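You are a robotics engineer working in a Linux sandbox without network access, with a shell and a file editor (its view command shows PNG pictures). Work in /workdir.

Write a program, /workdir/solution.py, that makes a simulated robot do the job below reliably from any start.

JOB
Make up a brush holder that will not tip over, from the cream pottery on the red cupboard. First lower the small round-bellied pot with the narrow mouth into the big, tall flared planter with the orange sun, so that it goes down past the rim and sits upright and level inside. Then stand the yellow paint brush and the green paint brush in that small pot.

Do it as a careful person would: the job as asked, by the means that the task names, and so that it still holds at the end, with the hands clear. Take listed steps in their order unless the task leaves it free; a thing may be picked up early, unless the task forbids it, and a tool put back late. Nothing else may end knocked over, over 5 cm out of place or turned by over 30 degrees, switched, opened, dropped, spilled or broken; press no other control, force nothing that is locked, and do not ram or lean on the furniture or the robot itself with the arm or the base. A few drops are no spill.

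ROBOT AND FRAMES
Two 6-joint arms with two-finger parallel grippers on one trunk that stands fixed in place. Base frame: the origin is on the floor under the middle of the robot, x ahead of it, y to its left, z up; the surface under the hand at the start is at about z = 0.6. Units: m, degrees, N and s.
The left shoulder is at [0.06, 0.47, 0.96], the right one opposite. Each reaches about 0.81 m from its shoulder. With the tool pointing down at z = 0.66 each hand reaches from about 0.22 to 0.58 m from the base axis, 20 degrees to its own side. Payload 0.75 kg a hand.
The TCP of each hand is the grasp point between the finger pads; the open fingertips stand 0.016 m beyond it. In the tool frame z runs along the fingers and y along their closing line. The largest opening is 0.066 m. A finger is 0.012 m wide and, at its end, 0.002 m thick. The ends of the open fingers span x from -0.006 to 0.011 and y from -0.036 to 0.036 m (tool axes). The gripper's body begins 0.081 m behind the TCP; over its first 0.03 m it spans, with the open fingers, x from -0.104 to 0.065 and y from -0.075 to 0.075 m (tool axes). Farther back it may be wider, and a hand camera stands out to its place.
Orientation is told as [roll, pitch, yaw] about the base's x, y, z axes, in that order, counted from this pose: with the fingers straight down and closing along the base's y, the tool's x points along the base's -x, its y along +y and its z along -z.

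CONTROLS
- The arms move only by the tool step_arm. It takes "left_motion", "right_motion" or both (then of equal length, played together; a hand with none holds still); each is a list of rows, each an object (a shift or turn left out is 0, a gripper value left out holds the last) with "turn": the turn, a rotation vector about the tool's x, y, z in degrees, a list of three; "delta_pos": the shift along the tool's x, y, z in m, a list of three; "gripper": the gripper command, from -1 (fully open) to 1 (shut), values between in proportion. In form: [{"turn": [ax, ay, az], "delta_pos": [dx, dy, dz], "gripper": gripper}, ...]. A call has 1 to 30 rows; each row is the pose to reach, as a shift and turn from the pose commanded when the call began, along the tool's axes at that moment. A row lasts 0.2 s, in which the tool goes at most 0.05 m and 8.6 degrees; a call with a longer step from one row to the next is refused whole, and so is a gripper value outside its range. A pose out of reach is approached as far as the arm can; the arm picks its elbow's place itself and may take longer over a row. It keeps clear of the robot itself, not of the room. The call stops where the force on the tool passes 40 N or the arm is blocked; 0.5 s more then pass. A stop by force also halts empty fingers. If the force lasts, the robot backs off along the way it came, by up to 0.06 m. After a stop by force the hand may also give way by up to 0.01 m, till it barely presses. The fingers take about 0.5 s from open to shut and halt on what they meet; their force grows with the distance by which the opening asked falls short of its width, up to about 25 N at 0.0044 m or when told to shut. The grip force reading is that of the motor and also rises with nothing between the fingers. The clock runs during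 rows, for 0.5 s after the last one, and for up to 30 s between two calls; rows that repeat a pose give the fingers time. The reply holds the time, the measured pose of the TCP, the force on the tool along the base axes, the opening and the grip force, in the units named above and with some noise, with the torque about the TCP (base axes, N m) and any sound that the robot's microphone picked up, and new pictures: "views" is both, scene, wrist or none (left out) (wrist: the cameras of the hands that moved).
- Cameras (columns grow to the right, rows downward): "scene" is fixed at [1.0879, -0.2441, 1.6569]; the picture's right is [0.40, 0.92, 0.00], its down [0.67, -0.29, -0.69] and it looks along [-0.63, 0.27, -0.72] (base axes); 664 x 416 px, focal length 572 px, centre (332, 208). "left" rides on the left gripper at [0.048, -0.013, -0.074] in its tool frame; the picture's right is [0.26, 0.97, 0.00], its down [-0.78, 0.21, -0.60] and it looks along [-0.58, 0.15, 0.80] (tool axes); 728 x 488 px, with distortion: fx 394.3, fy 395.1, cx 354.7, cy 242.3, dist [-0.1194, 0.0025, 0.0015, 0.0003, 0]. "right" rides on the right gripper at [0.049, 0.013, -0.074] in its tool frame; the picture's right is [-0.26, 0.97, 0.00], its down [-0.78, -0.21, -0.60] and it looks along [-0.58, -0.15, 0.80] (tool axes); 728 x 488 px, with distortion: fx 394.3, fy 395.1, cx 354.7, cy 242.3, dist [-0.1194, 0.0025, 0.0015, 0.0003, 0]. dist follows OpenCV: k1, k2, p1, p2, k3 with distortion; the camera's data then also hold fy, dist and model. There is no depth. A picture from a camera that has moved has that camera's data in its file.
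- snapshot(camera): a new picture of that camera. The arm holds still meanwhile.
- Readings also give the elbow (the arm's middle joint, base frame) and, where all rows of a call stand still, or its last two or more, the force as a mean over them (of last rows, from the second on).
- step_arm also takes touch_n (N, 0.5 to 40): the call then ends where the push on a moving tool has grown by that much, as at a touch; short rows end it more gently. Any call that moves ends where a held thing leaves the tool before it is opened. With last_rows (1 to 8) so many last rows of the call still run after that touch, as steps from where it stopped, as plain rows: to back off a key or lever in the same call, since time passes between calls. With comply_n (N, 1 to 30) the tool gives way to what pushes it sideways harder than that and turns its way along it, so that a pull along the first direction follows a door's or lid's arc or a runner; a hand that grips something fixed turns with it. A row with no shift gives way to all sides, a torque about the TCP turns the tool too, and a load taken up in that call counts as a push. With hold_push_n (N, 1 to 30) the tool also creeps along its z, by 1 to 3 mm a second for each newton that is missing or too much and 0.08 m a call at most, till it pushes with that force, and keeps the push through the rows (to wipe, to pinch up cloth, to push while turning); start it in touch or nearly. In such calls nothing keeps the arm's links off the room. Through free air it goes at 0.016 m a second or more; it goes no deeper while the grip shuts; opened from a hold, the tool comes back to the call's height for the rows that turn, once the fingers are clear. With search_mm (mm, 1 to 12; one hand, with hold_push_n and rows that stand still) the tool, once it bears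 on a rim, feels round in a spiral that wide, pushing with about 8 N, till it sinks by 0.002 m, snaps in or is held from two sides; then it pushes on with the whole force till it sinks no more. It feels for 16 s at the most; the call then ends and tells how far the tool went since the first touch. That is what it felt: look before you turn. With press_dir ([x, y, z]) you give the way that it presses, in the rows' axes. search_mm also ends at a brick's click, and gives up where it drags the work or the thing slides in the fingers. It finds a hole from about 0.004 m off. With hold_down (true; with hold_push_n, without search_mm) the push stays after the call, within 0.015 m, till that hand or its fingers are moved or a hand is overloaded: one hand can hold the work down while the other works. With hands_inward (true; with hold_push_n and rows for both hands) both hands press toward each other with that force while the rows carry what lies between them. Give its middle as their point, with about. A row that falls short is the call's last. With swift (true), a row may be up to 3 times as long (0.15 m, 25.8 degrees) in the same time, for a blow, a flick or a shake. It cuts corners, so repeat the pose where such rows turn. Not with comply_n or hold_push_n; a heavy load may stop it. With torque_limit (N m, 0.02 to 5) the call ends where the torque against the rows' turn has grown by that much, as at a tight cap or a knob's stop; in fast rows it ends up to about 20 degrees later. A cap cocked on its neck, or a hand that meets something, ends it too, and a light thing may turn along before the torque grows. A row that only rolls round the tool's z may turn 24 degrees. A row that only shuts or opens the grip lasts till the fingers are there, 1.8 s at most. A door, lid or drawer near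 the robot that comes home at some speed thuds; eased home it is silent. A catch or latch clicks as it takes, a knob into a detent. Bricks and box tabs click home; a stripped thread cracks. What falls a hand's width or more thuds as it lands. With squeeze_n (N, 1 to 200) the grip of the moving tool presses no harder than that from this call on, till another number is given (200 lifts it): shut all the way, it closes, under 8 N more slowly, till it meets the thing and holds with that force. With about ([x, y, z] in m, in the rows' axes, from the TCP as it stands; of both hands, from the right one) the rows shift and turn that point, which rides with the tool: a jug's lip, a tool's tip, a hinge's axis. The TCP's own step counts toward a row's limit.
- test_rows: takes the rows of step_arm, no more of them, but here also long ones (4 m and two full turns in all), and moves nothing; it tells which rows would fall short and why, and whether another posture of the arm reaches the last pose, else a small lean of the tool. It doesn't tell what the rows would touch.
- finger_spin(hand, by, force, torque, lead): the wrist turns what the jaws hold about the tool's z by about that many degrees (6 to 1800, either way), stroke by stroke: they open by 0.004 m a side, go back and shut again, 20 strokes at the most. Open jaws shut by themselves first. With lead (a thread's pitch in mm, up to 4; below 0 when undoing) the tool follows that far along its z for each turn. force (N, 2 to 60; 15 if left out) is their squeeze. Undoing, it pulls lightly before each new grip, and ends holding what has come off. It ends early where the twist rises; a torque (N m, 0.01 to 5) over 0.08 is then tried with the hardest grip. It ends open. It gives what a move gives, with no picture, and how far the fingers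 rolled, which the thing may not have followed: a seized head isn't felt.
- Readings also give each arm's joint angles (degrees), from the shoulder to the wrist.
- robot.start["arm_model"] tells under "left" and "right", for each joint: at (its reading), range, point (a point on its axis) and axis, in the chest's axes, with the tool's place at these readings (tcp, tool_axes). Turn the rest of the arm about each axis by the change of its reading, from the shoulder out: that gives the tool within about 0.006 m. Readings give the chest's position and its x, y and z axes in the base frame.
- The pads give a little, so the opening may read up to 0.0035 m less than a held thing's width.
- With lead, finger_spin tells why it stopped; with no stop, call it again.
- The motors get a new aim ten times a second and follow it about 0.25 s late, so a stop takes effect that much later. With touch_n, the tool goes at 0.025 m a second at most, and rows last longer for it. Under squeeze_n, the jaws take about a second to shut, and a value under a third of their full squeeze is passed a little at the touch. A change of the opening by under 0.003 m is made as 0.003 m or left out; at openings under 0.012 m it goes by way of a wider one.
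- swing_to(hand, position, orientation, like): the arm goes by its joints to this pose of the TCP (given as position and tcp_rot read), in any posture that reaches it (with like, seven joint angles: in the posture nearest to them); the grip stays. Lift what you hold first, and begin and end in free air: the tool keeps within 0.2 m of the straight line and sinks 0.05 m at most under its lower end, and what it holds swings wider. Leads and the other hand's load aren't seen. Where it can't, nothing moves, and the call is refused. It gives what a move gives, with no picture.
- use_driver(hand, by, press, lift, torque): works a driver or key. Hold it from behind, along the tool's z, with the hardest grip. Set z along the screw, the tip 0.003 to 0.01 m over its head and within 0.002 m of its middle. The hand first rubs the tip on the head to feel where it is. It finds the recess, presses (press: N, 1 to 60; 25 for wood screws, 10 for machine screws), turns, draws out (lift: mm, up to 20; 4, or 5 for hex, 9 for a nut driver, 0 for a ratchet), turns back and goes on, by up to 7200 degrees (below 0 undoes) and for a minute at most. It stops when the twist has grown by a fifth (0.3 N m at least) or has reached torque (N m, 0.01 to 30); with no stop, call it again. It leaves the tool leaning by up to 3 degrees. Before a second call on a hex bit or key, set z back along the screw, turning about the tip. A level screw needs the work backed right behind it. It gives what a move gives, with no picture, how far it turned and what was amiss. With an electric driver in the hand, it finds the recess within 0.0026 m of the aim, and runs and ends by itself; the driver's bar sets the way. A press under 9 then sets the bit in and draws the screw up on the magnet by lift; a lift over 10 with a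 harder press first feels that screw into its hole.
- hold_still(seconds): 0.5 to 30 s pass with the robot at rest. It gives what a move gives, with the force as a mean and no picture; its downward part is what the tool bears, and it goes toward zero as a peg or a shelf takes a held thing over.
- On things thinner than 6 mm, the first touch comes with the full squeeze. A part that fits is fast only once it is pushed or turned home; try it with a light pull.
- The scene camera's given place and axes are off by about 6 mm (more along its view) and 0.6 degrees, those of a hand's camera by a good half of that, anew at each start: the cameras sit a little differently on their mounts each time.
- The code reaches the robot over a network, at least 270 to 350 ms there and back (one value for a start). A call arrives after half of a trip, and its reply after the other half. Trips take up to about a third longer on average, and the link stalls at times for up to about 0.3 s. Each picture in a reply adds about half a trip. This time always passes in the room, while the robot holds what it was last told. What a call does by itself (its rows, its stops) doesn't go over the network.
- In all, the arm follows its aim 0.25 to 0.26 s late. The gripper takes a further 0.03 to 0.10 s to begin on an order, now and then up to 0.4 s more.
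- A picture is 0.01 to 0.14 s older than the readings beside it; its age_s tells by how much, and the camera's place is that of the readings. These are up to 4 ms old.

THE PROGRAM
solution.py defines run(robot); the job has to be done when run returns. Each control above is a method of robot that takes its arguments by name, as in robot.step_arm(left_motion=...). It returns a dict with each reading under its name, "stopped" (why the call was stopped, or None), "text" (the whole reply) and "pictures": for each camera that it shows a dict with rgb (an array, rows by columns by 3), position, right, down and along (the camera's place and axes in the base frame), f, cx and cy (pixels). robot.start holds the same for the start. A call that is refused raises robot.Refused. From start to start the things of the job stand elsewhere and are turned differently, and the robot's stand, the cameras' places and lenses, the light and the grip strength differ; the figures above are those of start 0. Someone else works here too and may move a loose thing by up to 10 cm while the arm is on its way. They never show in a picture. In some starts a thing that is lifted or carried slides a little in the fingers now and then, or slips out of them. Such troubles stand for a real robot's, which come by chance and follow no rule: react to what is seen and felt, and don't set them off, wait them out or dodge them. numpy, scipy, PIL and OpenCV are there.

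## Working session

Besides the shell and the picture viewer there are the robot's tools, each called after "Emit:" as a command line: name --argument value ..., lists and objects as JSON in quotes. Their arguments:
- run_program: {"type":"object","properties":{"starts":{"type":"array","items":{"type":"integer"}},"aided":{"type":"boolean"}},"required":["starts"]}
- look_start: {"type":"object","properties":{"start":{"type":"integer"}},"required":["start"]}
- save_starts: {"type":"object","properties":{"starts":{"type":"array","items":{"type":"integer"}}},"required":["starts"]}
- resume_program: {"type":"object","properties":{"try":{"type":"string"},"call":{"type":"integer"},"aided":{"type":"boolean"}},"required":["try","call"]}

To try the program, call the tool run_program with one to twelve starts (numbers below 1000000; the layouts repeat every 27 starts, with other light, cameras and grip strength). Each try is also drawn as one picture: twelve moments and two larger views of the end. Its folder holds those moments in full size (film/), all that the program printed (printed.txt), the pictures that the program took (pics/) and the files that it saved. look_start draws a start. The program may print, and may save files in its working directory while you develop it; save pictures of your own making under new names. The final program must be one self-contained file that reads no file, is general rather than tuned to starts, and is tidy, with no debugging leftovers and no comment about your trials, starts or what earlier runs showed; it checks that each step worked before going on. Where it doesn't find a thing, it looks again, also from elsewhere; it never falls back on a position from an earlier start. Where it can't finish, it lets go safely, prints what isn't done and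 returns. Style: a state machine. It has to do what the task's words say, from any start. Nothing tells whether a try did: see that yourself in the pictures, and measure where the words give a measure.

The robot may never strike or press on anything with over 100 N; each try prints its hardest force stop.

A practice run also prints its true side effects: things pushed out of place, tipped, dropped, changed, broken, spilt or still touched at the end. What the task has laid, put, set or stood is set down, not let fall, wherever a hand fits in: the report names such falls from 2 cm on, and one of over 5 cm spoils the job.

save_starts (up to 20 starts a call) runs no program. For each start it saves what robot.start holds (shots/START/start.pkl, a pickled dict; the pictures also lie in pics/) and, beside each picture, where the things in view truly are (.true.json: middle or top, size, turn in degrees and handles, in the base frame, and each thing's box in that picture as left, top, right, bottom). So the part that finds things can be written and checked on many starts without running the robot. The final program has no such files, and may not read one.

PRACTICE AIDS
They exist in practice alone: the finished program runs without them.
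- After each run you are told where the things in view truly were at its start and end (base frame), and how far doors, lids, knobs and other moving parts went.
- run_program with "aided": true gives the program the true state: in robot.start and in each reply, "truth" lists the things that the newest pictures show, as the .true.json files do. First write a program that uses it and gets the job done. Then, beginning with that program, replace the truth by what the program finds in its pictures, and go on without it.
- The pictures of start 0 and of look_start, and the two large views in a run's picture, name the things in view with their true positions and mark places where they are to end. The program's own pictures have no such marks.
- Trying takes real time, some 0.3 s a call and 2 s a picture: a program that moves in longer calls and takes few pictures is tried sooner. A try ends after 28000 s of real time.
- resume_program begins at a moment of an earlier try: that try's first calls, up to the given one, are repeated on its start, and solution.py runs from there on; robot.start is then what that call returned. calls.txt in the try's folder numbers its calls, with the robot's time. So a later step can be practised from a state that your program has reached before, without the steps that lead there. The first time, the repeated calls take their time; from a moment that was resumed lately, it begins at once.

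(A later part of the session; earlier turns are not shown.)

```bash
cd /workdir && cat src/e_find.py
```

```text
# ---------------------------------------------------------------- finding things

def find_back(world, view):
    """Two sight lines to the longest straight end of the red on the far side, in the camera's frame."""
    camera = world.camera(view)
    into, best = camera.inv(), (0, None)
    along = np.arange(-0.8, 0.8, 0.01)[:, None]
    for angle in np.arange(-70, 70.1, 1) * DEG:
        normal, offsets = heading(angle), np.arange(0.35, 0.8, 0.004)
        line = offsets[:, None, None] * normal + along * heading(angle + np.pi / 2) + TOP * UP
        u = view.pixels(into.apply(line))
        red, other = view.at("red", u), 1 - np.maximum(view.at("red", u, outside=1), view.at("dark", u))
        score = (red[:-9] * red[3:-6] * (1 - red[6:-3]) * (0.5 + 0.5 * other[9:]) * view.shows(u[9:])).sum(1)
        if score.max() > best[0]:
            best = score.max(), into.apply(line[score.argmax(), [55, 105]] + 0.018 * normal)
    return best[1] if best[0] >= 15 else None


def back_edge(camera, sights):
    """Normal and distance of the top's back edge; a camera behind it sees the red end at the shelf."""
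    rays = sights @ camera.R.T
    a, b = camera.p + rays * (TOP - camera.p[2]) / rays[:, 2:]
    normal = unit(np.cross(b - a, UP))
    behind = max((camera.p - a) @ normal, 0)
    return normal, a @ normal + behind * (SHELF_Z[1] - TOP) / (camera.p[2] - TOP) + 0.005 * (behind > 0)


def vessel_scores(view, seen, vessel):
    """How well the vessel's silhouette fits the picture in each of these poses in the camera's frame."""
    ways = heading(np.arange(32) * np.pi / 16)[:, :2]
    ahead = seen.apply(vessel.rings[:11:2, ::2].reshape(-1, 3))
    u = view.pixels(ahead)
    centre = u.mean(1, keepdims=True)
    support = ((u - centre) @ ways.T).max(1)
    radius = (support[:, None] / np.maximum(ways @ ways.T, 1e-3)).min(2)[..., None]
    slack = 1.2 + 0.003 * view.f[0] / np.maximum(ahead[:, :, 2:].mean(1, keepdims=True), 0.03)
    inner, outer, middle = (centre + r * ways for r in (radius - slack, radius + slack, radius / 2))
    cream, beyond = view.at("cream", inner), view.at("red", outer)
    warm_in, warm_out = view.at("paint", inner, 1), view.at("paint", outer, 1, outside=1)
    paler = ramp(warm_in - 1.5 * warm_out, 0, 0.05) * (1 - view.at("dark", outer))
    score = cream * np.maximum(beyond, 0.6 * paler) - 0.3 * cream * view.at("cream", outer) * (1 - paler)
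    score = (score - 1.5 * view.at("red", inner) - view.at("red", middle)).mean(1)
    blue = view.at("blue", middle).mean(1)
    return score + (ramp(blue, 0.05, 0.25) - 0.8 if vessel.name == "cup" else -2 * blue)


def attitudes(tipped_too):
    """Poses of a vessel that rests on the top close to the origin."""
    offsets = np.arange(-4, 5, 2) / 1000
    x, y, angle, lean = grid(offsets, offsets, [0], [0])
    if tipped_too:
        more = grid(2 * offsets, 2 * offsets, np.arange(0, 360, 30) * DEG, [REST_TILTS[1]])
        x, y, angle, lean = np.hstack([[x, y, angle, lean], more])
    return fallen(np.c_[x, y], angle, lean)


def find_vessels(world, view, wanted):
    """Poses for those of the wanted vessels that the picture shows standing on the top."""
    camera = world.camera(view)
    into, spots = camera.inv(), top_points(0.006).reshape(-1, 3)
    spots = spots[world.inset(spots) > 0.01]
    spots = spots[into.apply(spots)[:, 2] > 0.1]
    options = []
    for vessel in wanted:
        nearby = attitudes(vessel.name == "pot" and world.upset)
        body = spots + 0.6 * vessel.height * UP
        u = view.pixels(into.apply(body))
        likely = spots[view.at("blue" if vessel.name == "cup" else "cream", u, 3) > 0.3]
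        scores = vessel_scores(view, into @ Pose(likely, np.eye(3)), vessel) if len(likely) else np.zeros(0)
        while len(scores) and scores.max() > 0.1:
            spot = likely[scores.argmax()]
            poses = nearby.shifted(spot * [1, 1, 0])
            fine = vessel_scores(view, into @ poses, vessel)
            options.append((fine.max(), vessel, spot, poses[fine.argmax()]))
            scores[length(likely - spot) < 0.04] = 0
    taken = [(v, world.middle(v)) for v in world.vessels()]
    found = {}
    for score, vessel, spot, pose in sorted(options, key=lambda option: -option[0]):
        clear = all(length((spot - p)[:2]) > 0.7 * (vessel.radius + other.radius) for other, p in taken)
        if score > 0.42 and vessel not in found and clear:
            found[vessel] = pose
            taken.append((vessel, spot))
    return found


def pot_scores(world, view, poses, blur):
    """How well a picture shows the pot's silhouette and mouth in each of these poses; `blur` is in metres."""
    pot, camera = world.things["pot"], world.camera(view)
    seen, ways = camera.inv() @ poses, heading(np.arange(24) * np.pi / 12)[:, :2]
    if seen.p[:, 2].min() < 0.06:
        return np.zeros(poses.shape)
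    blur = max(round(blur * view.f[0] / seen.p[:, 2].mean()), 1)
    u = view.pixels(seen.apply(pot.rings[[0, 2, 4, 6, 8, 10], ::2].reshape(-1, 3)))
    at = view.across(np.take_along_axis(u, (u @ ways.T).argmax(1)[..., None], 1), ways, blur)
    silhouette = at("cream", -1.5) * (at("red", 1.5) - 0.2 * at("cream", 1.5)) - at("red", -1.5)
    u = view.pixels(seen.apply(pot.rings[-1, ::2]))
    at = view.across(u, ring_normals(u), blur)
    lip = np.minimum(rough_lip(at, None), 0.6) - 0.2 * at("cream", -1.5)
    return silhouette.mean(1) + ramp(pot.facing(seen), 0.1, 0.3) * lip.mean(1)


def find_attitude(world, views, spot):
    """The pose of the pot on the top near this spot, upright or on its side, that fits the pictures best."""
    random, found = world.random, []
    for lean in REST_TILTS:
        spread = np.r_[0.012, 0.012, 2.0 * (lean > 0)]
        guesses = np.r_[spot[:2], 0] + spread * random.standard_normal((600 if lean else 200, 3))
        for blur, shrink in ((0.003, 0.3), (0.002, 0.15), (0.0012, 0.08)):
            poses = fallen(guesses[:, :2], guesses[:, 2], lean)
            scores = sum(pot_scores(world, view, poses, blur) for view in views)
            guesses = np.repeat(guesses[np.argsort(-scores)[:12]], 25, 0)
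            guesses += shrink * spread * [1, 1, 0.4] * random.standard_normal(guesses.shape)
        found.append((scores.max() - 0.03 * len(views) * (lean > 0), poses[scores.argmax()]))
    return max(found, key=lambda pair: pair[0])


def find_nested(world, view):
    """The pose of the pot if the picture shows its mouth inside the planter, or None."""
    pot, planter, camera = world.things["pot"], world.things["planter"], world.camera(view)
    into, random, middle = camera.inv(), world.random, 0.042
    centre = world.where(planter).p + (FLOOR + middle) * UP
    if not view.shows(view.pixels(into.apply(centre[None] + 0.04 * UP)), 20)[0] or into.apply(centre[None])[0, 2] < 0.1:
        return None
    scale = view.f[0] / length(centre - camera.p)
    spread = np.r_[0.004, 0.004, 0.002, 0.3, 0.3, 0]
    guesses = random.standard_normal((3000, 6)) * spread * random.uniform(0.1, 1.5, (3000, 1))
    for blur in np.round(np.maximum(scale * np.array([0.002, 0.0015, 0.001]), 1)):
        poses = Pose(centre + guesses[:, :3], rot(guesses[:, 3:])) @ Pose(-middle * UP, np.eye(3))
        ring = poses.apply(pot.rings[-1, ::2])
        u = view.pixels(into.apply(ring))
        score = rough_lip(view.across(u, unit(u - u.mean(1, keepdims=True)), blur), None)
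        order = np.argsort(-score.sum(1))[:60]
        plain = ~world.hidden(ring[order].reshape(-1, 3), camera.p, view, but=pot).reshape(len(order), -1)
        score = (np.minimum(score[order], 0.6) * plain).mean(1) - 0.1 * length(guesses[order, 3:])
        best = poses[order[score.argmax()]]
        guesses = np.repeat(guesses[order[np.argsort(-score)[:10]]], 80, 0)
        guesses += random.standard_normal(guesses.shape) * spread * np.r_[[0.25] * 3, [0.12] * 3]
    return best if score.max() > 0.36 else None


def find_lying(world, view, brush):
    """The pose of a brush that the picture shows lying on the top, or None."""
    camera = world.camera(view)
    into, points = camera.inv(), top_points(0.002, TOP + Brush.RADIUS)
    ahead = into.apply(points)
    u = view.pixels(ahead)
    paint = view.at("paint", u).astype("f4")
    ridge = cv2.morphologyEx(paint, cv2.MORPH_TOPHAT, np.ones((11, 11), "u1"))
    ground = cv2.blur(view.at("ground", u).astype("f4"), (13, 13))
    mask = (ridge > 0.2) & (paint > 0.3) & (ground > 0.2) & (ahead[..., 2] > 0.03) & (world.inset(points) > -0.03)
    count, labels = cv2.connectedComponents(cv2.dilate(mask.astype("u1"), np.ones((3, 3), "u1")))
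    s = np.arange(-0.02, 0.2, 0.004)
    handle, head = (s > 0.002) & (s < Brush.HANDLE - 0.002), (s > Brush.HANDLE + 0.002) & (s < Brush.LENGTH - 0.008)
    outside = (s < -0.002) | (s > Brush.LENGTH + 0.002)
    best = 14, None
    for label in range(1, count):
        member = mask & (labels == label)
        part = points[member]
        if len(part) < 12 or (np.mean(view.at("green", u[member]) > 0.25) > 0.1) != (brush.name == "green"):
            continue
        scale = view.f[0] / ahead[member][:, 2].mean()
        if np.percentile(view.at("vivid", u[member]), 80) < min(0.25 + 0.0003 * scale, 0.55):
            continue
        centre = part.mean(0)
        line = np.linalg.svd(part - centre, full_matrices=False)[2][0]
        for way in (line, -line):
            starts = centre - np.arange(0, Brush.HANDLE, 0.002)[:, None] * way
            trace = starts[:, None] + s[:, None] * way
            on, left, right = (view.pixels(into.apply(trace + k * np.cross(UP, way))) for k in (0, 0.012, -0.012))
            plain = ~world.hidden(trace.reshape(-1, 3), camera.p, view).reshape(trace.shape[:2]) & view.shows(on)
            colour = ramp(view.at("paint", on) - np.maximum(view.at("paint", left), view.at("paint", right)), 0.1, 0.3)
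            red = view.at("red", on) * (1 - colour)
            flanked = np.minimum(view.at("red", left), view.at("red", right))
            score = handle * (colour - red) + head * (0.6 * flanked * (1 - red) - 0.3 * red - 1.5 * colour) \
                + outside * (0.3 * red - colour)
            score = (score * plain).sum(1)
            if score.max() > best[0]:
                best = score.max(), lying(starts[score.argmax()] + way * Brush.LENGTH / 2, bearing(way))
    return best[1]


def standing_scores(world, view, brush, poses, hidden_too=False):
    """How well the picture shows a brush's handle and bristles, and no more of them, in each of these poses."""
    s = np.r_[np.linspace(0.006, 0.124, 20), -0.02, -0.012, -0.005, 0.135, 0.142, 0.149, 0.16, 0.166, 0.172, 0.186, 0.193]
    handle_weights, bristle_weights = np.repeat([1, -1, -2, 0], [20, 3, 3, 5]), np.repeat([0, 1.5, -2], [26, 3, 2])
    camera, points = world.camera(view), poses.apply(s[:, None] * UP)
    ahead = camera.inv().apply(points)
    u = view.pixels(ahead)
    normal = unit(u[:, 19:20] - u[:, :1])[..., ::-1] * [1, -1]
    at, aside = view.across(u, normal), 2 + 1.7 * brush.thickness(s) * view.f[0] / np.maximum(ahead[..., 2], 0.03)
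    core = at(brush.name, 0)
    handle = ramp(core - np.maximum(at(brush.name, aside), at(brush.name, -aside)), 0.015, 0.08) * ramp(core, 0.35, 0.5)
    bristles = ramp(np.minimum(at("shade", aside), at("shade", -aside)) - at("shade", 0), 0.5, 1.5)
    if not hidden_too:
        handle[:, :20] *= ~world.hidden(points[:, :20].reshape(-1, 3), camera.p, view, margin=0).reshape(-1, 20)
    spread_out = np.minimum(length(u[:, 19] - u[:, 0]) / (5 * aside[:, :20].mean(1)), 1)
    return spread_out * (handle @ handle_weights + bristles @ bristle_weights) / 22


def find_standing(world, views, brush):
    """The pose of a brush that pictures show with its foot in the pot and leaning on its rim, or None."""
    pot = world.things["pot"]
    x, y, toward = grid(*[np.arange(-0.032, 0.033, 0.004)] * 2, np.arange(0, 360, 4) * DEG)
    foot = np.c_[x, y, FLOOR + 0.001 + np.maximum(np.hypot(x, y) - 0.026, 0)]
    axis = unit((pot.mouth - Brush.RADIUS) * heading(toward) + pot.height * UP - foot)
    turn = unit(np.cross(UP, axis)) * np.arccos(axis[:, 2:])
    poses = (world.where(pot) @ Pose(foot, rot(turn)))[np.hypot(x, y) < 0.034]
    scores = sum(standing_scores(world, view, brush, poses, hidden_too=True) for view in views)
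    poses = poses[np.argsort(-scores)[:200]]
    scores = np.array([standing_scores(world, view, brush, poses) for view in views])
    best = scores.sum(0).argmax()
    return poses[best] if scores[-1, best] > 0.55 or scores[:, best].sum() > 0.9 else None


def has_gone(world, view, thing):
    """Whether the picture shows the bare top where the thing should be."""
    colour, bare, _ = world.evidence(view, thing)
    return bare > 0.12 and bare > 0.2 * colour


def observe(world, view, beside=()):
    """Takes in a picture: refines what is known, drops what has gone and finds what is missing.

    `beside` holds pictures of the same moment that have been taken in already.
    """
    things, pot, planter = world.things.values(), world.things["pot"], world.things["planter"]
    if view.camera != "scene":
        fingers = world.fingers[view.camera]
        world.redraw(view.camera, 0.1)
        if view.readings[view.camera].width > 0.02:
            world.update(view, [fingers])
        fingers.blot_out(view, world.camera(view).inv() @ world.where(fingers, view))
    if world.back_seen is None:
        sights = find_back(world, view)
        world.back_seen = None if sights is None else (view, sights)
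    if world.back_seen:
        world.back = back_edge(world.camera(world.back_seen[0]), world.back_seen[1])
    before, fresh = (world.x.copy(), world.P.copy()), {}

    def fit():
        world.x, world.P = before[0].copy(), before[1].copy()
        for thing, (pose, vessel) in fresh.items():
            world.forget(thing)
            if vessel:
                world.put_inside(thing, pose, vessel)
            else:
                world.put_on_top(thing, pose, 0.01)
        return world.update(view, [t for t in things if t.known])

    def adopt(poses, vessel=None):
        poses = {thing: (pose, vessel) for thing, pose in poses.items() if pose is not None}
        fresh.update(poses)
        return fit() if poses else matched

    matched = fit()
    gone = [t for t in things if t.known and t.on_top and has_gone(world, view, t)]
    if gone:
        for thing in things:
            if thing in gone or thing.inside and planter in gone:
                world.forget(thing)
        world.bare[:] = False
        matched = fit()
    if world.back is not None:
        matched = adopt(find_vessels(world, view, [t for t in things if isinstance(t, Vessel) and not t.known]))
        if planter.known and not pot.known:
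            matched = adopt({pot: find_nested(world, view)}, planter)
        brushes = [t for t in things if isinstance(t, Brush)]
        if pot.inside and view.camera != "scene":
            matched = adopt({t: find_standing(world, [*beside, view], t) for t in brushes if not t.known}, pot)
        matched = adopt({t: find_lying(world, view, t) for t in brushes if not t.known})
    ahead = world.camera(view).inv().apply(CELLS)
    if view.camera == "scene" or sum(m[0] for m in matched.values()) > 40:
        world.bare |= (view.at("red", view.pixels(ahead), 2) > 0.95) & (ahead[..., 2] > 0.05)
    return matched
```

```bash
cd /workdir && cat src/f_space.py src/h_arm.py
```

```text
# ---------------------------------------------------------------- free space and paths

Q_LOW = np.array([-150, -90, -62, -150, 14, -168]) * DEG
Q_HIGH = np.array([150, 69, 78, 150, 118, 168]) * DEG
Q_STOP = np.array([179, 69.8, 90, 179, 127, 179]) * DEG
REACH = np.array([0.5, 0.5, 0.4, 0.2, 0.25, 0.12])   # about how far the hand goes for a radian of each joint
TIP_SPHERES, FINGER_SPHERES = 4, 16
CLUTTER = 0.015                    # height of flat things, such as keys, that may lie on the top


def hand_spheres(hand, width):
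    """Spheres that fill the gripper in the tool's frame: fingertips first, then fingers, then the rest."""
    finger = [(0.003, 0.002, 0.012, 0.005), (0.002, 0.004, 0.002, 0.007),
              (0.006, 0.008, -0.012, 0.008), (-0.006, 0.008, -0.012, 0.008),
              (0.013, 0.010, -0.028, 0.010), (-0.013, 0.010, -0.028, 0.010),
              (0.018, 0.011, -0.046, 0.012), (-0.018, 0.011, -0.046, 0.012),
              (0.012, 0.016, -0.068, 0.016), (-0.012, 0.016, -0.068, 0.016)]
    rows = [(x, side * (width / 2 + y), z, r) for x, y, z, r in finger for side in (1, -1)]
    rows += [(x, y, -0.093, 0.016) for x in (-0.015, 0.015) for y in (-0.061, -0.03, 0, 0.03, 0.061)]
    rows += [(-0.083, 0, -0.108, 0.031), (-0.045, 0, -0.115, 0.02),
             (0.053, -0.013 if hand == "left" else 0.013, -0.081, 0.014),
             (0, 0, -0.125, 0.035), (0, 0, -0.16, 0.04), (0, 0, -0.2, 0.042)]
    rows = np.array(rows)
    return rows[:, :3], rows[:, 3]


def arm_spheres(hand, q, width):
    elbow, wrist, tool = forward(hand, q)
    centres, radii = hand_spheres(hand, width)
    f, g = np.linspace(0, 0.83, 6)[:, None], np.array([0.5, 0.75])[:, None]
    fore = elbow[..., None, :] * (1 - f) + wrist[..., None, :] * f
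    upper = SHOULDER[hand] * (1 - g) + elbow[..., None, :] * g
    return (np.concatenate([tool.apply(centres), fore, upper], -2),
            np.r_[radii, 0.05, 0.045, 0.04, 0.035, 0.035, 0.04, 0.05, 0.05])


def corner_gap(a, b):
    """Distance from a solid quadrant, given the distances beyond its two faces."""
    return np.hypot(np.maximum(a, 0), np.maximum(b, 0)) + np.minimum(np.maximum(a, b), 0)


class Space:
    """What one arm must keep clear of, as the world is estimated now."""

    def __init__(self, world, hand, without=None, other_arm=True):
        self.world, self.hand = world, hand
        self.things = [(t, world.where(t).inv()) for t in world.things.values()
                       if t.known and t.hand is None and t is not without]
        self.offsets = world.x[world.at[hand, "joints"]]
        self.other = None
        if other_arm:
            other = other_hand(hand)
            centres, radii = arm_spheres(other, world.joints(other), world.readings[other].width)
            keep = np.r_[0:FINGER_SPHERES:3, FINGER_SPHERES:len(radii)]
            self.other = centres[keep], radii[keep] + 0.015

    def slack(self, q):
        """How far joint vectors are from the nearest limit; NaN counts as beyond it."""
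        motor = np.nan_to_num(q - self.offsets, nan=9)
        return np.minimum(motor - Q_LOW, Q_HIGH - motor)

    def clearance(self, q, width, load=None, touch=()):
        """Least gap for each joint vector. The fingers may meet what is in `touch`; `load` is (thing, pose)."""
        points, radii = arm_spheres(self.hand, q, width)
        links = np.arange(len(radii) - 8, len(radii))
        if load:
            centres, sizes = load[0].spheres()
            points = np.concatenate([points, (tool_at(self.hand, q) @ load[1]).apply(centres)], -2)
            radii = np.r_[radii, sizes]
        x, y, z = np.moveaxis(points, -1, 0)
        gap = z - TOP
        gap[..., FINGER_SPHERES:links[-1]] -= CLUTTER
        if "top" in touch:
            gap[..., :TIP_SPHERES] = 1
        beam = corner_gap(x - BEAM_FRONT, np.maximum(BEAM_Z[0] - z, z - BEAM_Z[1]))
        gap = np.minimum(gap, np.maximum(beam, np.abs(y) - BEAM_SIDE))
        tower = corner_gap(np.hypot(x - SHOULDER["left"][0], np.abs(y) - SHOULDER["left"][1]) - 0.09, z - 1.0)
        tower[..., links] = 1
        gap = np.minimum(gap, tower)
        if self.world.back:
            depth = self.world.back[1] - points @ self.world.back[0] - 0.015
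            gap = np.minimum(gap, np.minimum(corner_gap(depth, SHELF_Z[0] - z), depth + WALL_GAP))
        for thing, into in self.things:
            apart = thing.gap(points @ into.R.T + into.p)
            if thing in touch:
                apart[..., :FINGER_SPHERES] = 1
            gap = np.minimum(gap, apart)
        if self.other:
            centres, sizes = self.other
            squares = (points ** 2).sum(-1)[..., None] - 2 * points @ centres.T + (centres ** 2).sum(-1)
            gap = np.minimum(gap, (np.sqrt(np.maximum(squares, 0)) - sizes).min(-1))
        return (gap - radii).min(-1)

    def cost(self, stages, least=0.002):
        """Cost of passing through stages (poses, width, load, touch) of one shape; inf where it cannot be done."""
        shape = stages[0][0].shape
        index, total, first = np.arange(int(np.prod(shape))), 0, None
        joints = []
        for poses, *_ in stages:
            q = inverse(self.hand, Pose(poses.p.reshape(-1, 3)[index], poses.R.reshape(-1, 3, 3)[index]))
            slack = self.slack(q)
            first = q if first is None else first
            keep = (slack.min(-1) > 0) & (np.abs(q - first).max(-1) < 50 * DEG)
            total = np.maximum(total, (ramp(slack, np.array([8, 6, 14, 40, 16, 20]) * DEG, 0) ** 2).sum(-1))[keep]
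            index, first, joints = index[keep], first[keep], [j[keep] for j in joints + [q]]
        tight = np.ones(len(index))
        for q, (_, *rest) in zip(joints, stages):
            live = np.flatnonzero(tight > least)
            for part in np.array_split(live, len(live) // 3000 + 1):
                tight[part] = np.minimum(tight[part], self.clearance(q[part], *rest))
        costs = np.full(int(np.prod(shape)), np.inf)
        costs[index] = np.where(tight > least, total + 3 * ramp(tight, 0.022, 0) ** 2, np.inf)
        return costs.reshape(shape)

    def hazard(self, q, load):
        """How much harm it would do to lose the load at these joint vectors: high up, near an edge, over pottery."""
        thing, pose = load[0], tool_at(self.hand, q) @ load[1]
        middle = pose.p + pose.axis * thing.height / 2
        harm = ((middle[..., 2] - TOP) / 0.12) ** 2 + 5 * ramp(self.world.inset(middle), 0.1, 0)
        for other, into in self.things:
            if isinstance(other, Vessel) and other.on_top:
                harm += 2 * ramp(length((middle @ into.R.T + into.p)[..., :2]) - other.radius, 0.06, 0)
        return harm + (15 * (1 - pose.axis[..., 2]) if isinstance(thing, Vessel) else 0)

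    def waypoints(self, start, goal, spread):
        """Random joint vectors near the way between two others, drawn both by the joints and by the tool's pose."""
        random, count = self.world.random, 300
        shares = np.clip(random.uniform(-0.3, 1.3, (3, count, 1)), 0, 1)
        noise = spread * random.uniform(0.1, 1, (count, 1)) * random.standard_normal((count, 6))
        by_joints = start + shares[0] * (goal - start) + (noise * [18, 18, 18, 10, 18, 10] - [0, 7 * spread, 0, 0, 0, 0]) * DEG
        a, b = tool_at(self.hand, start), tool_at(self.hand, goal)
        places = a.p + (b.p - a.p) * np.concatenate([shares[0], shares[0], shares[1]], 1) + 0.07 * noise[:, :3]
        by_tool = inverse(self.hand, Pose(places, a.toward(b, (shares[0] + shares[2])[:, 0] / 2).R))
        return random.permutation(np.vstack([by_joints, by_tool]))

    def path(self, start, goal, width, load=None):
        """Joint vectors that lead from start to goal through free air, or None."""
        ends = np.array([start, goal])
        tips, gaps = tool_at(self.hand, ends).p, self.clearance(ends, width, load)

        def free(q):
            away = length(tool_at(self.hand, q).p[:, None] - tips)
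            return self.clearance(q, width, load) > np.minimum((gaps - 0.003 + 0.2 * away).min(1), 0.025)

        def passable(a, b):
            steps = int(np.abs((b - a) * REACH).sum() / 0.012) + 2
            return free(np.linspace(a, b, steps)).all()

        def best_route(nodes):
            nodes = nodes[self.slack(nodes).min(1) > 0]
            nodes = np.vstack([ends, nodes[free(nodes)][:160]])
            costs = length((nodes[:, None] - nodes) * REACH)
            if load:
                harm = self.hazard(nodes, load)
                costs *= 0.3 + (harm[:, None] + harm + 4 * self.hazard((nodes[:, None] + nodes) / 2, load)) / 6
            route = lazy_route(costs + 0.06, lambda i, j: passable(nodes[i], nodes[j]))
            return None if route is None else nodes[route[1:]]

        if not load and passable(start, goal):
            return ends[1:]
        for spread in (0.5, 1, 1.6):
            route = best_route(self.waypoints(start, goal, spread))
            if route is not None:
                break
        for spread in (5 * DEG, 2.5 * DEG):
            if load and route is not None and len(route) > 1:
                near = np.tile(route[:-1], (80, 1))
                near[len(route) - 1:] += spread * self.world.random.standard_normal(near[len(route) - 1:].shape)
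                better = best_route(near)
                route = route if better is None else better
        return route


def lazy_route(costs, passable):
    """The cheapest route from node 0 to node 1, or None; only edges that it would use are tested."""
    checked = set()
    for _ in range(300):
        before = dijkstra(costs, indices=1, return_predecessors=True)[1]
        if before[0] < 0:
            break
        route = [0]
        while route[-1] != 1:
            route.append(before[route[-1]])
        blocked = next((edge for edge in zip(route, route[1:]) if edge not in checked and not passable(*edge)), None)
        if blocked is None:
            return route
        checked.update(zip(route, route[1:route.index(blocked[1])]))
        costs[blocked] = costs[blocked[::-1]] = 0
    return None


# ---------------------------------------------------------------- moving an arm

class Setback(Exception):
    """A step did not go as planned."""


class Arm:
    """Moves one arm along joint paths and makes up for the lag that friction leaves in its joints."""

    def __init__(self, robot, world, hand):
        self.robot, self.world, self.hand = robot, world, hand
        self.command = world.readings[hand].q
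        self.way = np.zeros(6)              # the way that each joint last went
        self.learned = np.zeros((2, 6))     # further lag when going up and going down

    @property
    def width(self):
        return self.world.readings[self.hand].width

    @property
    def tool(self):
        return self.world.tool(self.hand)

    def lag(self, q, way):
        """The reading less the command, once the joints have come to rest after going these ways."""
        reach = length((forward(self.hand, q)[1] - SHOULDER[self.hand])[:2])
        rising = np.array([-0.12, -0.3, -0.7, -0.15, 0.55, -0.1]) * DEG + self.learned[0]
        falling = np.array([0.14, 0.2 + 3.2 * reach, 0.1, 0.1, 0.8, 0.25]) * DEG + self.learned[1]
        return np.where(way > 0, rising, np.where(way < 0, falling, 0))

    def send(self, commands, width=None, **options):
        """Plays rows that pass through these joint commands; returns the last reply."""
        for first in range(0, len(commands), 30):
            batch = np.array(commands[first:first + 30])
            steps = tool_at(self.hand, self.command).inv() @ tool_at(self.hand, batch)
            rows = [{"delta_pos": p.tolist(), "turn": turn.tolist()} for p, turn in zip(steps.p, rotvec(steps.R) / DEG)]
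            if width is not None:
                rows[0]["gripper"] = float(np.clip(1 - 2 * width / FULL_OPEN, -1, 1))
            try:
                reply = self.robot.step_arm(**{self.hand + "_motion": rows}, **options)
            except self.robot.Refused as refusal:
                raise Setback(f"a move was refused ({refusal})")
            self.note(reply)
            self.command = batch[-1]
            if reply["stopped"] or "as far as the arm can" in reply["text"]:
                self.resync()
            if reply["stopped"]:
                raise Setback(f"the {self.hand} arm {reply['stopped']}")
        return reply

    def note(self, reply):
        for hand in HANDS:
            self.world.note_reading(hand, read_arm(hand, reply))

    def resync(self):
        """Rows count from the commanded pose; where that is not known, sets it to where the arm is."""
        reading = self.world.readings[self.hand]
        self.command, self.way = reading.q - [0, 0.4 * DEG, 0, 0, 0, 0], np.zeros(6)
        pose = tool_at(self.hand, self.command)
        angles = Rotation.from_matrix(pose.R @ DOWN_POSE).as_euler("xyz", degrees=True)
        try:
            self.note(self.robot.swing_to(hand=self.hand, position=pose.p.tolist(), orientation=angles.tolist(),
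                                          like=list(reading.angles)))
        except self.robot.Refused:
            self.command = reading.q

    def rest(self, width=None, rows=1, **options):
        return self.send([self.command] * rows, width, **options)

    def follow(self, legs, step=0.04, width=None, free=True, **options):
        """Goes through legs of true joint vectors, `step` metres a row, with a short halt after each."""
        start = here = self.world.readings[self.hand].q
        last, commands, travel = self.command, [], np.zeros(6)
        for leg in legs:
            corners = [last]
            for there in self.world.motor_joints(self.hand, np.array(leg)):
                change = there - here
                way = np.where(np.abs(change) > 0.06 * DEG, np.sign(change), self.way)
                travel = np.where(way == self.way, travel, 0) + np.abs(change)
                corners += [here - self.lag(here, way), there - self.lag(there, way)]
                here, self.way = there, way
            corners = list(np.minimum(corners, Q_STOP))
            fine = np.vstack([np.linspace(a, b, int(np.abs(b - a).max() / (0.3 * DEG)) + 2)[:-1]
                              for a, b in zip(corners, corners[1:])] + corners[-1:])
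            tools = tool_at(self.hand, fine)
            turns = length(rotvec((tools[:-1].inv() @ tools[1:]).R))
            need = np.maximum(length(np.diff(tools.p, axis=0)) / step, turns / min(7 * DEG, 5 * step))
            clock = np.r_[0, np.cumsum(np.maximum(need, np.abs(np.diff(fine, axis=0)).max(1) / (9 * DEG)) + 1e-9)]
            ticks = np.linspace(0, clock[-1], int(clock[-1]) + 2)[1:]
            last = corners[-1]
            commands += list(np.stack([np.interp(ticks, clock, column) for column in fine.T], -1)) + [last]
        self.send(commands, width, **options)
        if free:
            q = self.world.readings[self.hand].q
            surprise = np.clip(q - here, -2 * DEG, 2 * DEG) * np.where(travel > 0.5 * DEG, 0.8, 0.5)
            self.learned += surprise * np.where([self.way >= 0, self.way <= 0], 1, 0.4)

    def line(self, goal, step=0.015, width=None, free=True, **options):
        """Goes straight to a true tool pose."""
        start = self.tool
        count = int(length(goal.p - start.p) / 0.015 + length(rotvec(goal.R @ start.R.T)) / (5 * DEG)) + 1
        q = inverse(self.hand, start.toward(goal, np.arange(1, count + 1) / count))
        here = self.world.joints(self.hand)
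        slack = Space(self.world, self.hand, other_arm=False).slack
        allowed = np.minimum(slack(here), 0) - np.array([10, 2, 10, 15, 7, 5]) * DEG
        if not (slack(q) > allowed).all() or np.abs(np.diff(np.vstack([here, q]), axis=0)).max() > 40 * DEG:
            raise Setback(f"a straight move is out of the {self.hand} arm's reach")
        self.follow([q], step, width, free, **options)

    def trim(self, goal, within=0.0035):
        """Closes what is left of the gap to a true tool pose."""
        for _ in range(2):
            if length(goal.p - self.tool.p) + 0.06 * length(rotvec(goal.R @ self.tool.R.T)) < within:
                return
            self.line(goal)

    def travel(self, goal, width=None, load=None):
        """Goes through free air to a true joint vector; tells whether there was a path."""
        space = Space(self.world, self.hand)
        path = space.path(self.world.joints(self.hand), goal, max(self.width, width or 0), load)
        if path is not None:
            self.follow([[q] for q in path], 0.02 if load else 0.04, width)
        return path is not None
```

```bash
cd /workdir && cat src/g_plan.py
```

```text
# ---------------------------------------------------------------- choice of hand, grip and place

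POT_OPEN, POT_LOOSE, BRUSH_OPEN = 0.034, 0.018, 0.032
POT_LEAN = 19 * DEG                # how the pot's wall leans in at the rim
TIP_CORNERS = np.array([[0.0076, 0, 0.0175], [-0.0021, 0, 0.0168]])
RELAY_COST = 2.5
SLIDES = (0.022, 0.036)            # how far the planter may be slid to make room

# `relay` is where the thing is to rest on the top if it cannot go straight to its goal.
Plan = namedtuple("Plan", "hand thing grip spin relay cost push", defaults=[False])


def spun(angle):
    return Pose(np.zeros(3), axis_rot(2, angle))


def backed(poses, distance):
    return poses.shifted(-distance * poses.axis)


def is_pottery(thing):
    return isinstance(thing, Vessel)


def opening(thing):
    if is_pottery(thing):
        return POT_LOOSE if thing.inside else POT_OPEN
    return BRUSH_OPEN


def grips(thing):
    """Tool poses in the thing's frame with their costs, and whether each will do for the last step."""
    if is_pottery(thing):
        pitch, side = grid(np.arange(-28, 29, 7) * DEG, [0, np.pi])
        lean = POT_LEAN if thing.name == "pot" else -10 * DEG
        R = axis_rot(1, np.pi - lean) @ axis_rot(2, side + np.pi / 2) @ axis_rot(1, pitch)
        p = [thing.radii[-1] - WALL / 2 + 0.003 * np.sin(lean), 0, thing.height - 0.003]
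        return Pose(p, R), (pitch / (25 * DEG)) ** 2, np.ones(len(pitch), bool)
    station, pitch, flip = grid([0.03, 0.055, 0.08, 0.105, 0.122, 0.14], np.arange(-35, 36, 10) * DEG, [0, np.pi])
    R = axis_rot(1, np.pi / 2 + pitch) @ axis_rot(2, flip + np.pi)
    depth = (TIP_CORNERS @ np.swapaxes(R, 1, 2))[..., 0]
    along = (depth.max(1) - Brush.RADIUS - 0.003 * R[:, 0, 0]) / R[:, 0, 2]
    held = np.stack([np.full_like(along, 0.003), 0 * along, along], -1)
    poses = Pose(station[:, None] * UP - (R @ held[..., None])[..., 0], R)
    costs = ((station - 0.118) / 0.07) ** 2 + (pitch / (38 * DEG)) ** 4 + 0.2 * (flip > 0)
    return poses, costs, (station > 0.1) & (flip == 0)


def spins(thing, step=10):
    """Turns about the thing's own axis that leave it as it is, and what they cost."""
    if is_pottery(thing):
        angles = np.arange(0, 360, step) * DEG
        return angles, 0 * angles
    angles = np.array([0, -10, 10, -19, 19, -27, 27, -34, 34] if step <= 10 else [0, -12, 12]) * DEG
    return angles, (angles / (16 * DEG)) ** 2


def resting(thing, pose):
    """The pose of a thing at rest, with a brush's spin set to zero."""
    return pose if is_pottery(thing) else Pose(pose.p, lying(pose.p, bearing(pose.axis)).R)


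def hover(thing, tools):
    """Where the open hand waits above a grip."""
    return backed(tools, 0.055) if is_pottery(thing) else tools.shifted(0.055 * UP)


def top_stages(thing, tools):
    touch = (thing, "top")
    return [(tools, opening(thing), None, touch), (hover(thing, tools), opening(thing), None, ()),
            (tools.shifted(0.03 * UP), 0.008, None, touch)]


def goal_vessel(world, thing):
    return world.things["planter" if is_pottery(thing) else "pot"]


def goal_poses(world, thing):
    """Poses in which the thing may be let go at the end, and what they cost."""
    vessel = goal_vessel(world, thing)
    floor = world.where(vessel).p + FLOOR * UP
    if is_pottery(thing):
        angles, costs = spins(thing)
        return Pose(floor, axis_rot(2, angles)), costs
    toward, lean, aside, spin = grid(np.arange(0, 360, 15) * DEG, np.array([12, 22, 30]) * DEG, [0, -0.012, 0.012],
                                     np.arange(-120, 121, 30) * DEG)
    ahead = np.sqrt((vessel.mouth - 0.011) ** 2 - aside ** 2) - (vessel.height - FLOOR) * np.tan(lean)
    foot = ahead[:, None] * heading(toward) + aside[:, None] * heading(toward + np.pi / 2) + 0.004 * UP
    poses = Pose(floor + foot, axis_rot(2, toward) @ axis_rot(1, lean) @ axis_rot(2, spin + np.pi))
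    costs = 0.3 * ((lean - 19 * DEG) / (12 * DEG)) ** 2 + 0.15 * (aside != 0)
    if any(isinstance(t, Brush) and t.inside for t in world.things.values()):
        return poses, costs
    keep = aside == 0              # the first brush had better lean away from where the hands come from
    return poses[keep], (costs + 1.5 * ramp(np.abs(spin), 90 * DEG, 20 * DEG))[keep]


def goal_rise(world, thing, poses):
    """The shift from goal poses to where the thing waits over the vessel's middle, clear of the planter."""
    return (world.where(goal_vessel(world, thing)).p - poses.p) * [1, 1, 0] + 0.125 * UP


def goal_costs(space, thing, poses, grip):
    """Cost of each goal pose with each grip, as grips by poses."""
    tools, rise = poses[None] @ grip[:, None], goal_rise(space.world, thing, poses)
    if is_pottery(thing):
        return space.cost([(tools, POT_LOOSE, None, ()), (tools.shifted(rise), 0.006, None, ()),
                           (backed(tools, 0.03), POT_LOOSE, None, ())], least=-0.001)
    costs = space.cost([(tools, BRUSH_OPEN, None, ()), (tools.shifted(rise), 0.008, None, ()),
                        (tools.shifted(0.2 * rise), 0.008, None, ()), (tools.shifted(0.45 * rise), 0.008, None, ()),
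                        (backed(tools, 0.06), BRUSH_OPEN, None, ())])
    shaft = np.concatenate([poses.shifted(k * rise).apply(thing.spheres()[0]) for k in np.arange(0, 0.9, 0.06)], 1)
    for other, into in space.things:
        if not is_pottery(other):
            costs += 2 * ramp(other.gap(shaft @ into.R.T + into.p).min(1) - Brush.RADIUS, 0.008, -0.004)
    return costs


def footprint(thing, poses):
    if is_pottery(thing):
        return poses.apply(np.vstack([thing.rings[5, ::4], [0, 0, 0]]))
    return poses.apply(np.array([(0, y, s) for s in np.arange(0, 0.181, 0.02) for y in (-0.012, 0.012)]))


def room_on_top(world, thing, poses):
    """How far the thing, standing in each of these poses, is from the top's edges and the other things."""
    points = footprint(thing, poses)
    room = world.inset(points).min(1)
    for other in world.things.values():
        if other.known and other.on_top and other is not thing:
            if is_pottery(other):
                gap = length((points - world.middle(other))[..., :2]) - other.radius
            else:
                gap = other.gap(world.where(other).inv().apply(points * [1, 1, 0] + TOP * UP))
            room = np.minimum(room, gap.min(1))
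    return room


def free_spots(world, thing):
    """Poses on the bare top in which the thing can be set down for another grip, and what they cost."""
    spots, here = top_points(0.025).reshape(-1, 3), world.middle(thing)
    spots = spots[(world.inset(spots) > 0.03) & (length((spots - here)[:, :2]) < 0.45)]
    if is_pottery(thing):
        poses, margin = Pose(spots, np.eye(3)), 0.012
    else:
        i, angle = grid(np.arange(len(spots)), np.arange(0, 360, 30) * DEG)
        poses, margin = lying(spots[i], angle), 0.008
    points, room = footprint(thing, poses), room_on_top(world, thing, poses)
    covered_by_it = (length((points - here)[..., :2]) < 0.06) & thing.on_top
    keep = (room > margin) & (world.is_bare(points) | covered_by_it).all(1)
    return poses[keep], ramp(room[keep], margin + 0.025, margin)


def top_costs(space, thing, poses, grip, step=10):
    """Cost of each grip with each spin for a thing that rests in these poses, as poses by grips by spins."""
    angles, costs = spins(thing, step)
    tools = poses[:, None, None] @ spun(angles)[None, None] @ grip[None, :, None]
    return space.cost(top_stages(thing, tools), -0.001 if thing.inside else 0.002) + costs


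def pick_costs(world, thing, hand, avoid=()):
    """Cost of taking the thing where it is, as grips by spins. `avoid` lists (hand, tool pose) that failed."""
    grip, grip_costs, _ = grips(thing)
    here = resting(thing, world.where(thing))
    costs = top_costs(Space(world, hand, other_arm=False), thing, here[None], grip)[0] + grip_costs[:, None]
    tools = here @ spun(spins(thing)[0])[None] @ grip[:, None]
    for tried in (pose for tried_hand, pose in avoid if tried_hand == hand):
        costs += 2 * ramp(length(tools.p - tried.p) / 0.04 + length(tools.R - tried.R).sum(-1) / 1.5, 1, 0)
    return costs


def finish_costs(world, thing, hand):
    """Cost of bringing the thing to its goal with each grip."""
    grip, _, final = grips(thing)
    goals, extra = goal_poses(world, thing)
    costs = np.full(len(final), np.inf)
    costs[final] = (goal_costs(Space(world, hand, thing, other_arm=False), thing, goals, grip[final]) + extra).min(1)
    return costs


def choose_plan(world, thing, avoid=()):
    """The cheapest way to get a thing to its goal, if need be by setting it down on the way."""
    (grip, grip_costs, _), angles = grips(thing), spins(thing)[0]
    picks = {hand: pick_costs(world, thing, hand, avoid) for hand in HANDS}
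    finish = {hand: finish_costs(world, thing, hand) for hand in HANDS}
    plans = []
    for hand in HANDS:
        total = picks[hand] + finish[hand][:, None]
        g, s = np.unravel_index(total.argmin(), total.shape)
        plans.append(Plan(hand, thing, grip[g], angles[s], None, total[g, s]))
    if min(plan.cost for plan in plans) > RELAY_COST + 1:
        spots, spot_costs = free_spots(world, thing)
        spaces = {hand: Space(world, hand, without=thing, other_arm=False) for hand in HANDS}
        onward = np.full(len(spot_costs), np.inf)
        for hand in HANDS:
            good = cheapest(finish[hand] + grip_costs, 6)
            costs = top_costs(spaces[hand], thing, spots, grip[good], 20).min(2) + (finish[hand] + grip_costs)[good]
            onward = np.minimum(onward, costs.min(1, initial=np.inf))
        near = cheapest(onward + spot_costs, 400)
        for hand in HANDS:
            good = cheapest(picks[hand].min(1), 24)
            total = top_costs(spaces[hand], thing, spots[near], grip[good], 20).min(2) + picks[hand].min(1)[good] \
                + (onward + spot_costs)[near, None] + RELAY_COST
            if total.size:
                i, g = np.unravel_index(total.argmin(), total.shape)
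                plans.append(Plan(hand, thing, grip[good[g]], angles[picks[hand][good[g]].argmin()],
                                  spots[near[i]], total[i, g]))
    if is_pottery(thing) and thing.on_top and is_tipped(world.where(thing)):
        plans.append(choose_push(world))
    return best_plan(plans)


def hardship(world, things):
    """How hard it is to pick up the things and to bring the first to its goal, with the best hand for each."""
    costs = [min(pick_costs(world, thing, hand).min() for hand in HANDS) for thing in things]
    costs.append(min((finish_costs(world, things[0], hand) + grips(things[0])[1]).min() for hand in HANDS))
    return np.minimum(costs, 15).sum()


def choose_slide(world, things, moved):
    """A plan that slides the planter a little, if that makes it much easier to deal with the things."""
    planter = world.things["planter"]
    (grip, grip_costs, _), angles, here = grips(planter), spins(planter)[0], world.where(planter)
    ways, distances = grid(np.arange(0, 360, 30) * DEG, SLIDES)
    shifts = distances[:, None] * heading(ways)
    spots = here.shifted(shifts)
    leading = spots.p[:, None] + planter.radii[0] * heading(ways[:, None] + np.linspace(-1, 1, 9))
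    extra = 40 * distances + 3 * (1 - world.is_bare(leading).mean(1))
    extra[(room_on_top(world, planter, spots) < 0) | (length(shifts + moved) > SLIDES[-1] + 0.002)] = np.inf
    offsets = angles - ways[:, None]
    extra = (extra[:, None] + 8 * np.sin(offsets) ** 2 + (np.cos(offsets) < 0))[:, None] + grip_costs[:, None]
    load = [t for t in world.things.values() if t is planter or t.inside]
    best = Plan(None, planter, None, None, None, hardship(world, things) - 1)
    starts = {hand: top_costs(Space(world, hand, other_arm=False), planter, here[None], grip)[0] for hand in HANDS}
    for i in np.flatnonzero(np.isfinite(extra).any((1, 2))):
        poses = [t.pose for t in load]
        for thing in load:
            thing.pose = thing.pose.shifted(shifts[i])
        after = hardship(world, things)
        for hand in HANDS:
            there = top_costs(Space(world, hand, other_arm=False), planter, spots[i][None], grip)[0]
            costs = after + extra[i] + (starts[hand] + there) / 2
            g, s = np.unravel_index(costs.argmin(), costs.shape)
            if costs[g, s] < best.cost:
                best = Plan(hand, planter, grip[g], angles[s], spots[i], costs[g, s])
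        for thing, pose in zip(load, poses):
            thing.pose = pose
    return best if best.hand else None


def righting_stroke(pose):
    """For a pot on its side: where a push on the top of its rim begins and ends, and where it then stands."""
    ahead, lean = heading(bearing(pose.axis)), tilt(pose)
    pivot = pose.apply(np.array([[0.03, 0, 0]]))[0] * [1, 1, 0] + TOP * UP
    start, end = (pivot + 0.103 * (np.sin(a - 39 * DEG) * ahead + np.cos(a - 39 * DEG) * UP) for a in (lean, 26 * DEG))
    return start + 0.024 * ahead, end + 0.008 * ahead, Pose(pivot - 0.03 * ahead, np.eye(3))


def choose_push(world):
    """A plan that tips the fallen pot back onto its base with the fingertips, or None."""
    pot, pose = world.things["pot"], world.where(world.things["pot"])
    start, end, upright = righting_stroke(pose)
    if world.inset(upright.p) < 0.035:
        return None
    crowding = 12 * ramp(room_on_top(world, pot, upright[None])[0], -0.01, -0.05)
    pitch, roll, flip = grid(np.arange(-36, 37, 9) * DEG, np.arange(-24, 25, 8) * DEG, [0, np.pi])
    R = axis_rot(2, bearing(pose.axis)) @ axis_rot(1, np.pi + pitch) @ axis_rot(0, roll) @ axis_rot(2, flip)
    tools, plans = backed(Pose(start, R), 0.003), []
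    for hand in HANDS:
        costs = Space(world, hand, other_arm=False).cost(top_stages(pot, tools)) + crowding
        costs += (pitch / (30 * DEG)) ** 2 + (roll / (16 * DEG)) ** 2
        costs += Space(world, hand, pot, other_arm=False).cost(
            [(tools.shifted(share * (end - start)), POT_OPEN, None, ()) for share in (0, 0.5, 1)])
        plans += [Plan(hand, pot, pose.inv() @ tools[i], 0, upright, costs[i], True) for i in cheapest(costs, 1)]
    return best_plan(plans)


def best_plan(plans):
    return min((plan for plan in plans if plan and np.isfinite(plan.cost)), key=lambda plan: plan.cost, default=None)


def cheapest(costs, count):
    order = np.argsort(costs)[:count]
    return order[np.isfinite(costs[order])]


def choose_view(world, hand, targets, steep=False, avoid=()):
    """A posture from which the hand's camera sees the target points, not from the places in `avoid`, or None."""
    random, count = world.random, 4000
    space, centre = Space(world, hand), targets.mean(0)
    size = length(targets - centre).max()
    slant = np.sqrt(random.uniform(0, 1, count)) * (30 if steep else 50) * DEG
    R = axis_rot(2, random.uniform(-np.pi, np.pi, count)) @ axis_rot(1, np.pi - slant) \
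        @ axis_rot(2, random.uniform(-np.pi, np.pi, count))
    distance = random.uniform(0.16, 0.34, count) + size
    cameras = Pose(centre - distance[:, None] * R[..., 2], R @ axis_rot(0, -10 * DEG))
    q = inverse(hand, cameras @ world.mounts[hand].inv())
    keep = np.flatnonzero(space.slack(q).min(1) > 4 * DEG)[:500]
    keep = keep[space.clearance(q[keep], FULL_OPEN) > 0.04]
    costs = slant[keep] / 0.5 + distance[keep] / 0.25 + length((q[keep] - world.joints(hand)) * REACH) / 0.35
    for eye in avoid:
        costs += 3 * ramp(length(cameras.p[keep] - eye), 0.12, 0.03)
    best = [(cost + 4 * world.hidden(targets, cameras.p[i]).mean(), i)
            for cost, i in sorted(zip(costs, keep))[:40]]
    return q[min(best)[1]] if best else None


def choose_park(world, hand, eye):
    """A posture over the beam that leaves the top to the other arm and to the scene camera at `eye`."""
    side, space = 1 if hand == "left" else -1, Space(world, hand)
    waist, shoulder, elbow = grid(np.arange(-90, 91, 15) * DEG, np.array([-60, -45, -30]) * DEG,
                                  np.array([25, 40, 55]) * DEG)
    q = np.stack([waist, shoulder, elbow, 0 * waist, np.minimum(80 * DEG - shoulder - elbow, 100 * DEG), 0 * waist], -1)
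    points, radii = arm_spheres(hand, q, FULL_OPEN)
    costs = length((q - world.joints(hand)) * REACH) - 4 * np.minimum((side * points[..., 1]).min(1), 0.3)
    for thing in world.things.values():
        if thing.known:
            ray = unit(world.where(thing).p - eye)
            miss = length(np.cross(points - eye, ray)) - radii
            costs += (0.3 if thing.name in ("bowl", "cup") else 1) * ramp(miss.min(1), 0.06, 0)
    costs[space.clearance(q, FULL_OPEN) < 0.04] = np.inf
    return [q[i] for i in cheapest(costs, 4)]
```

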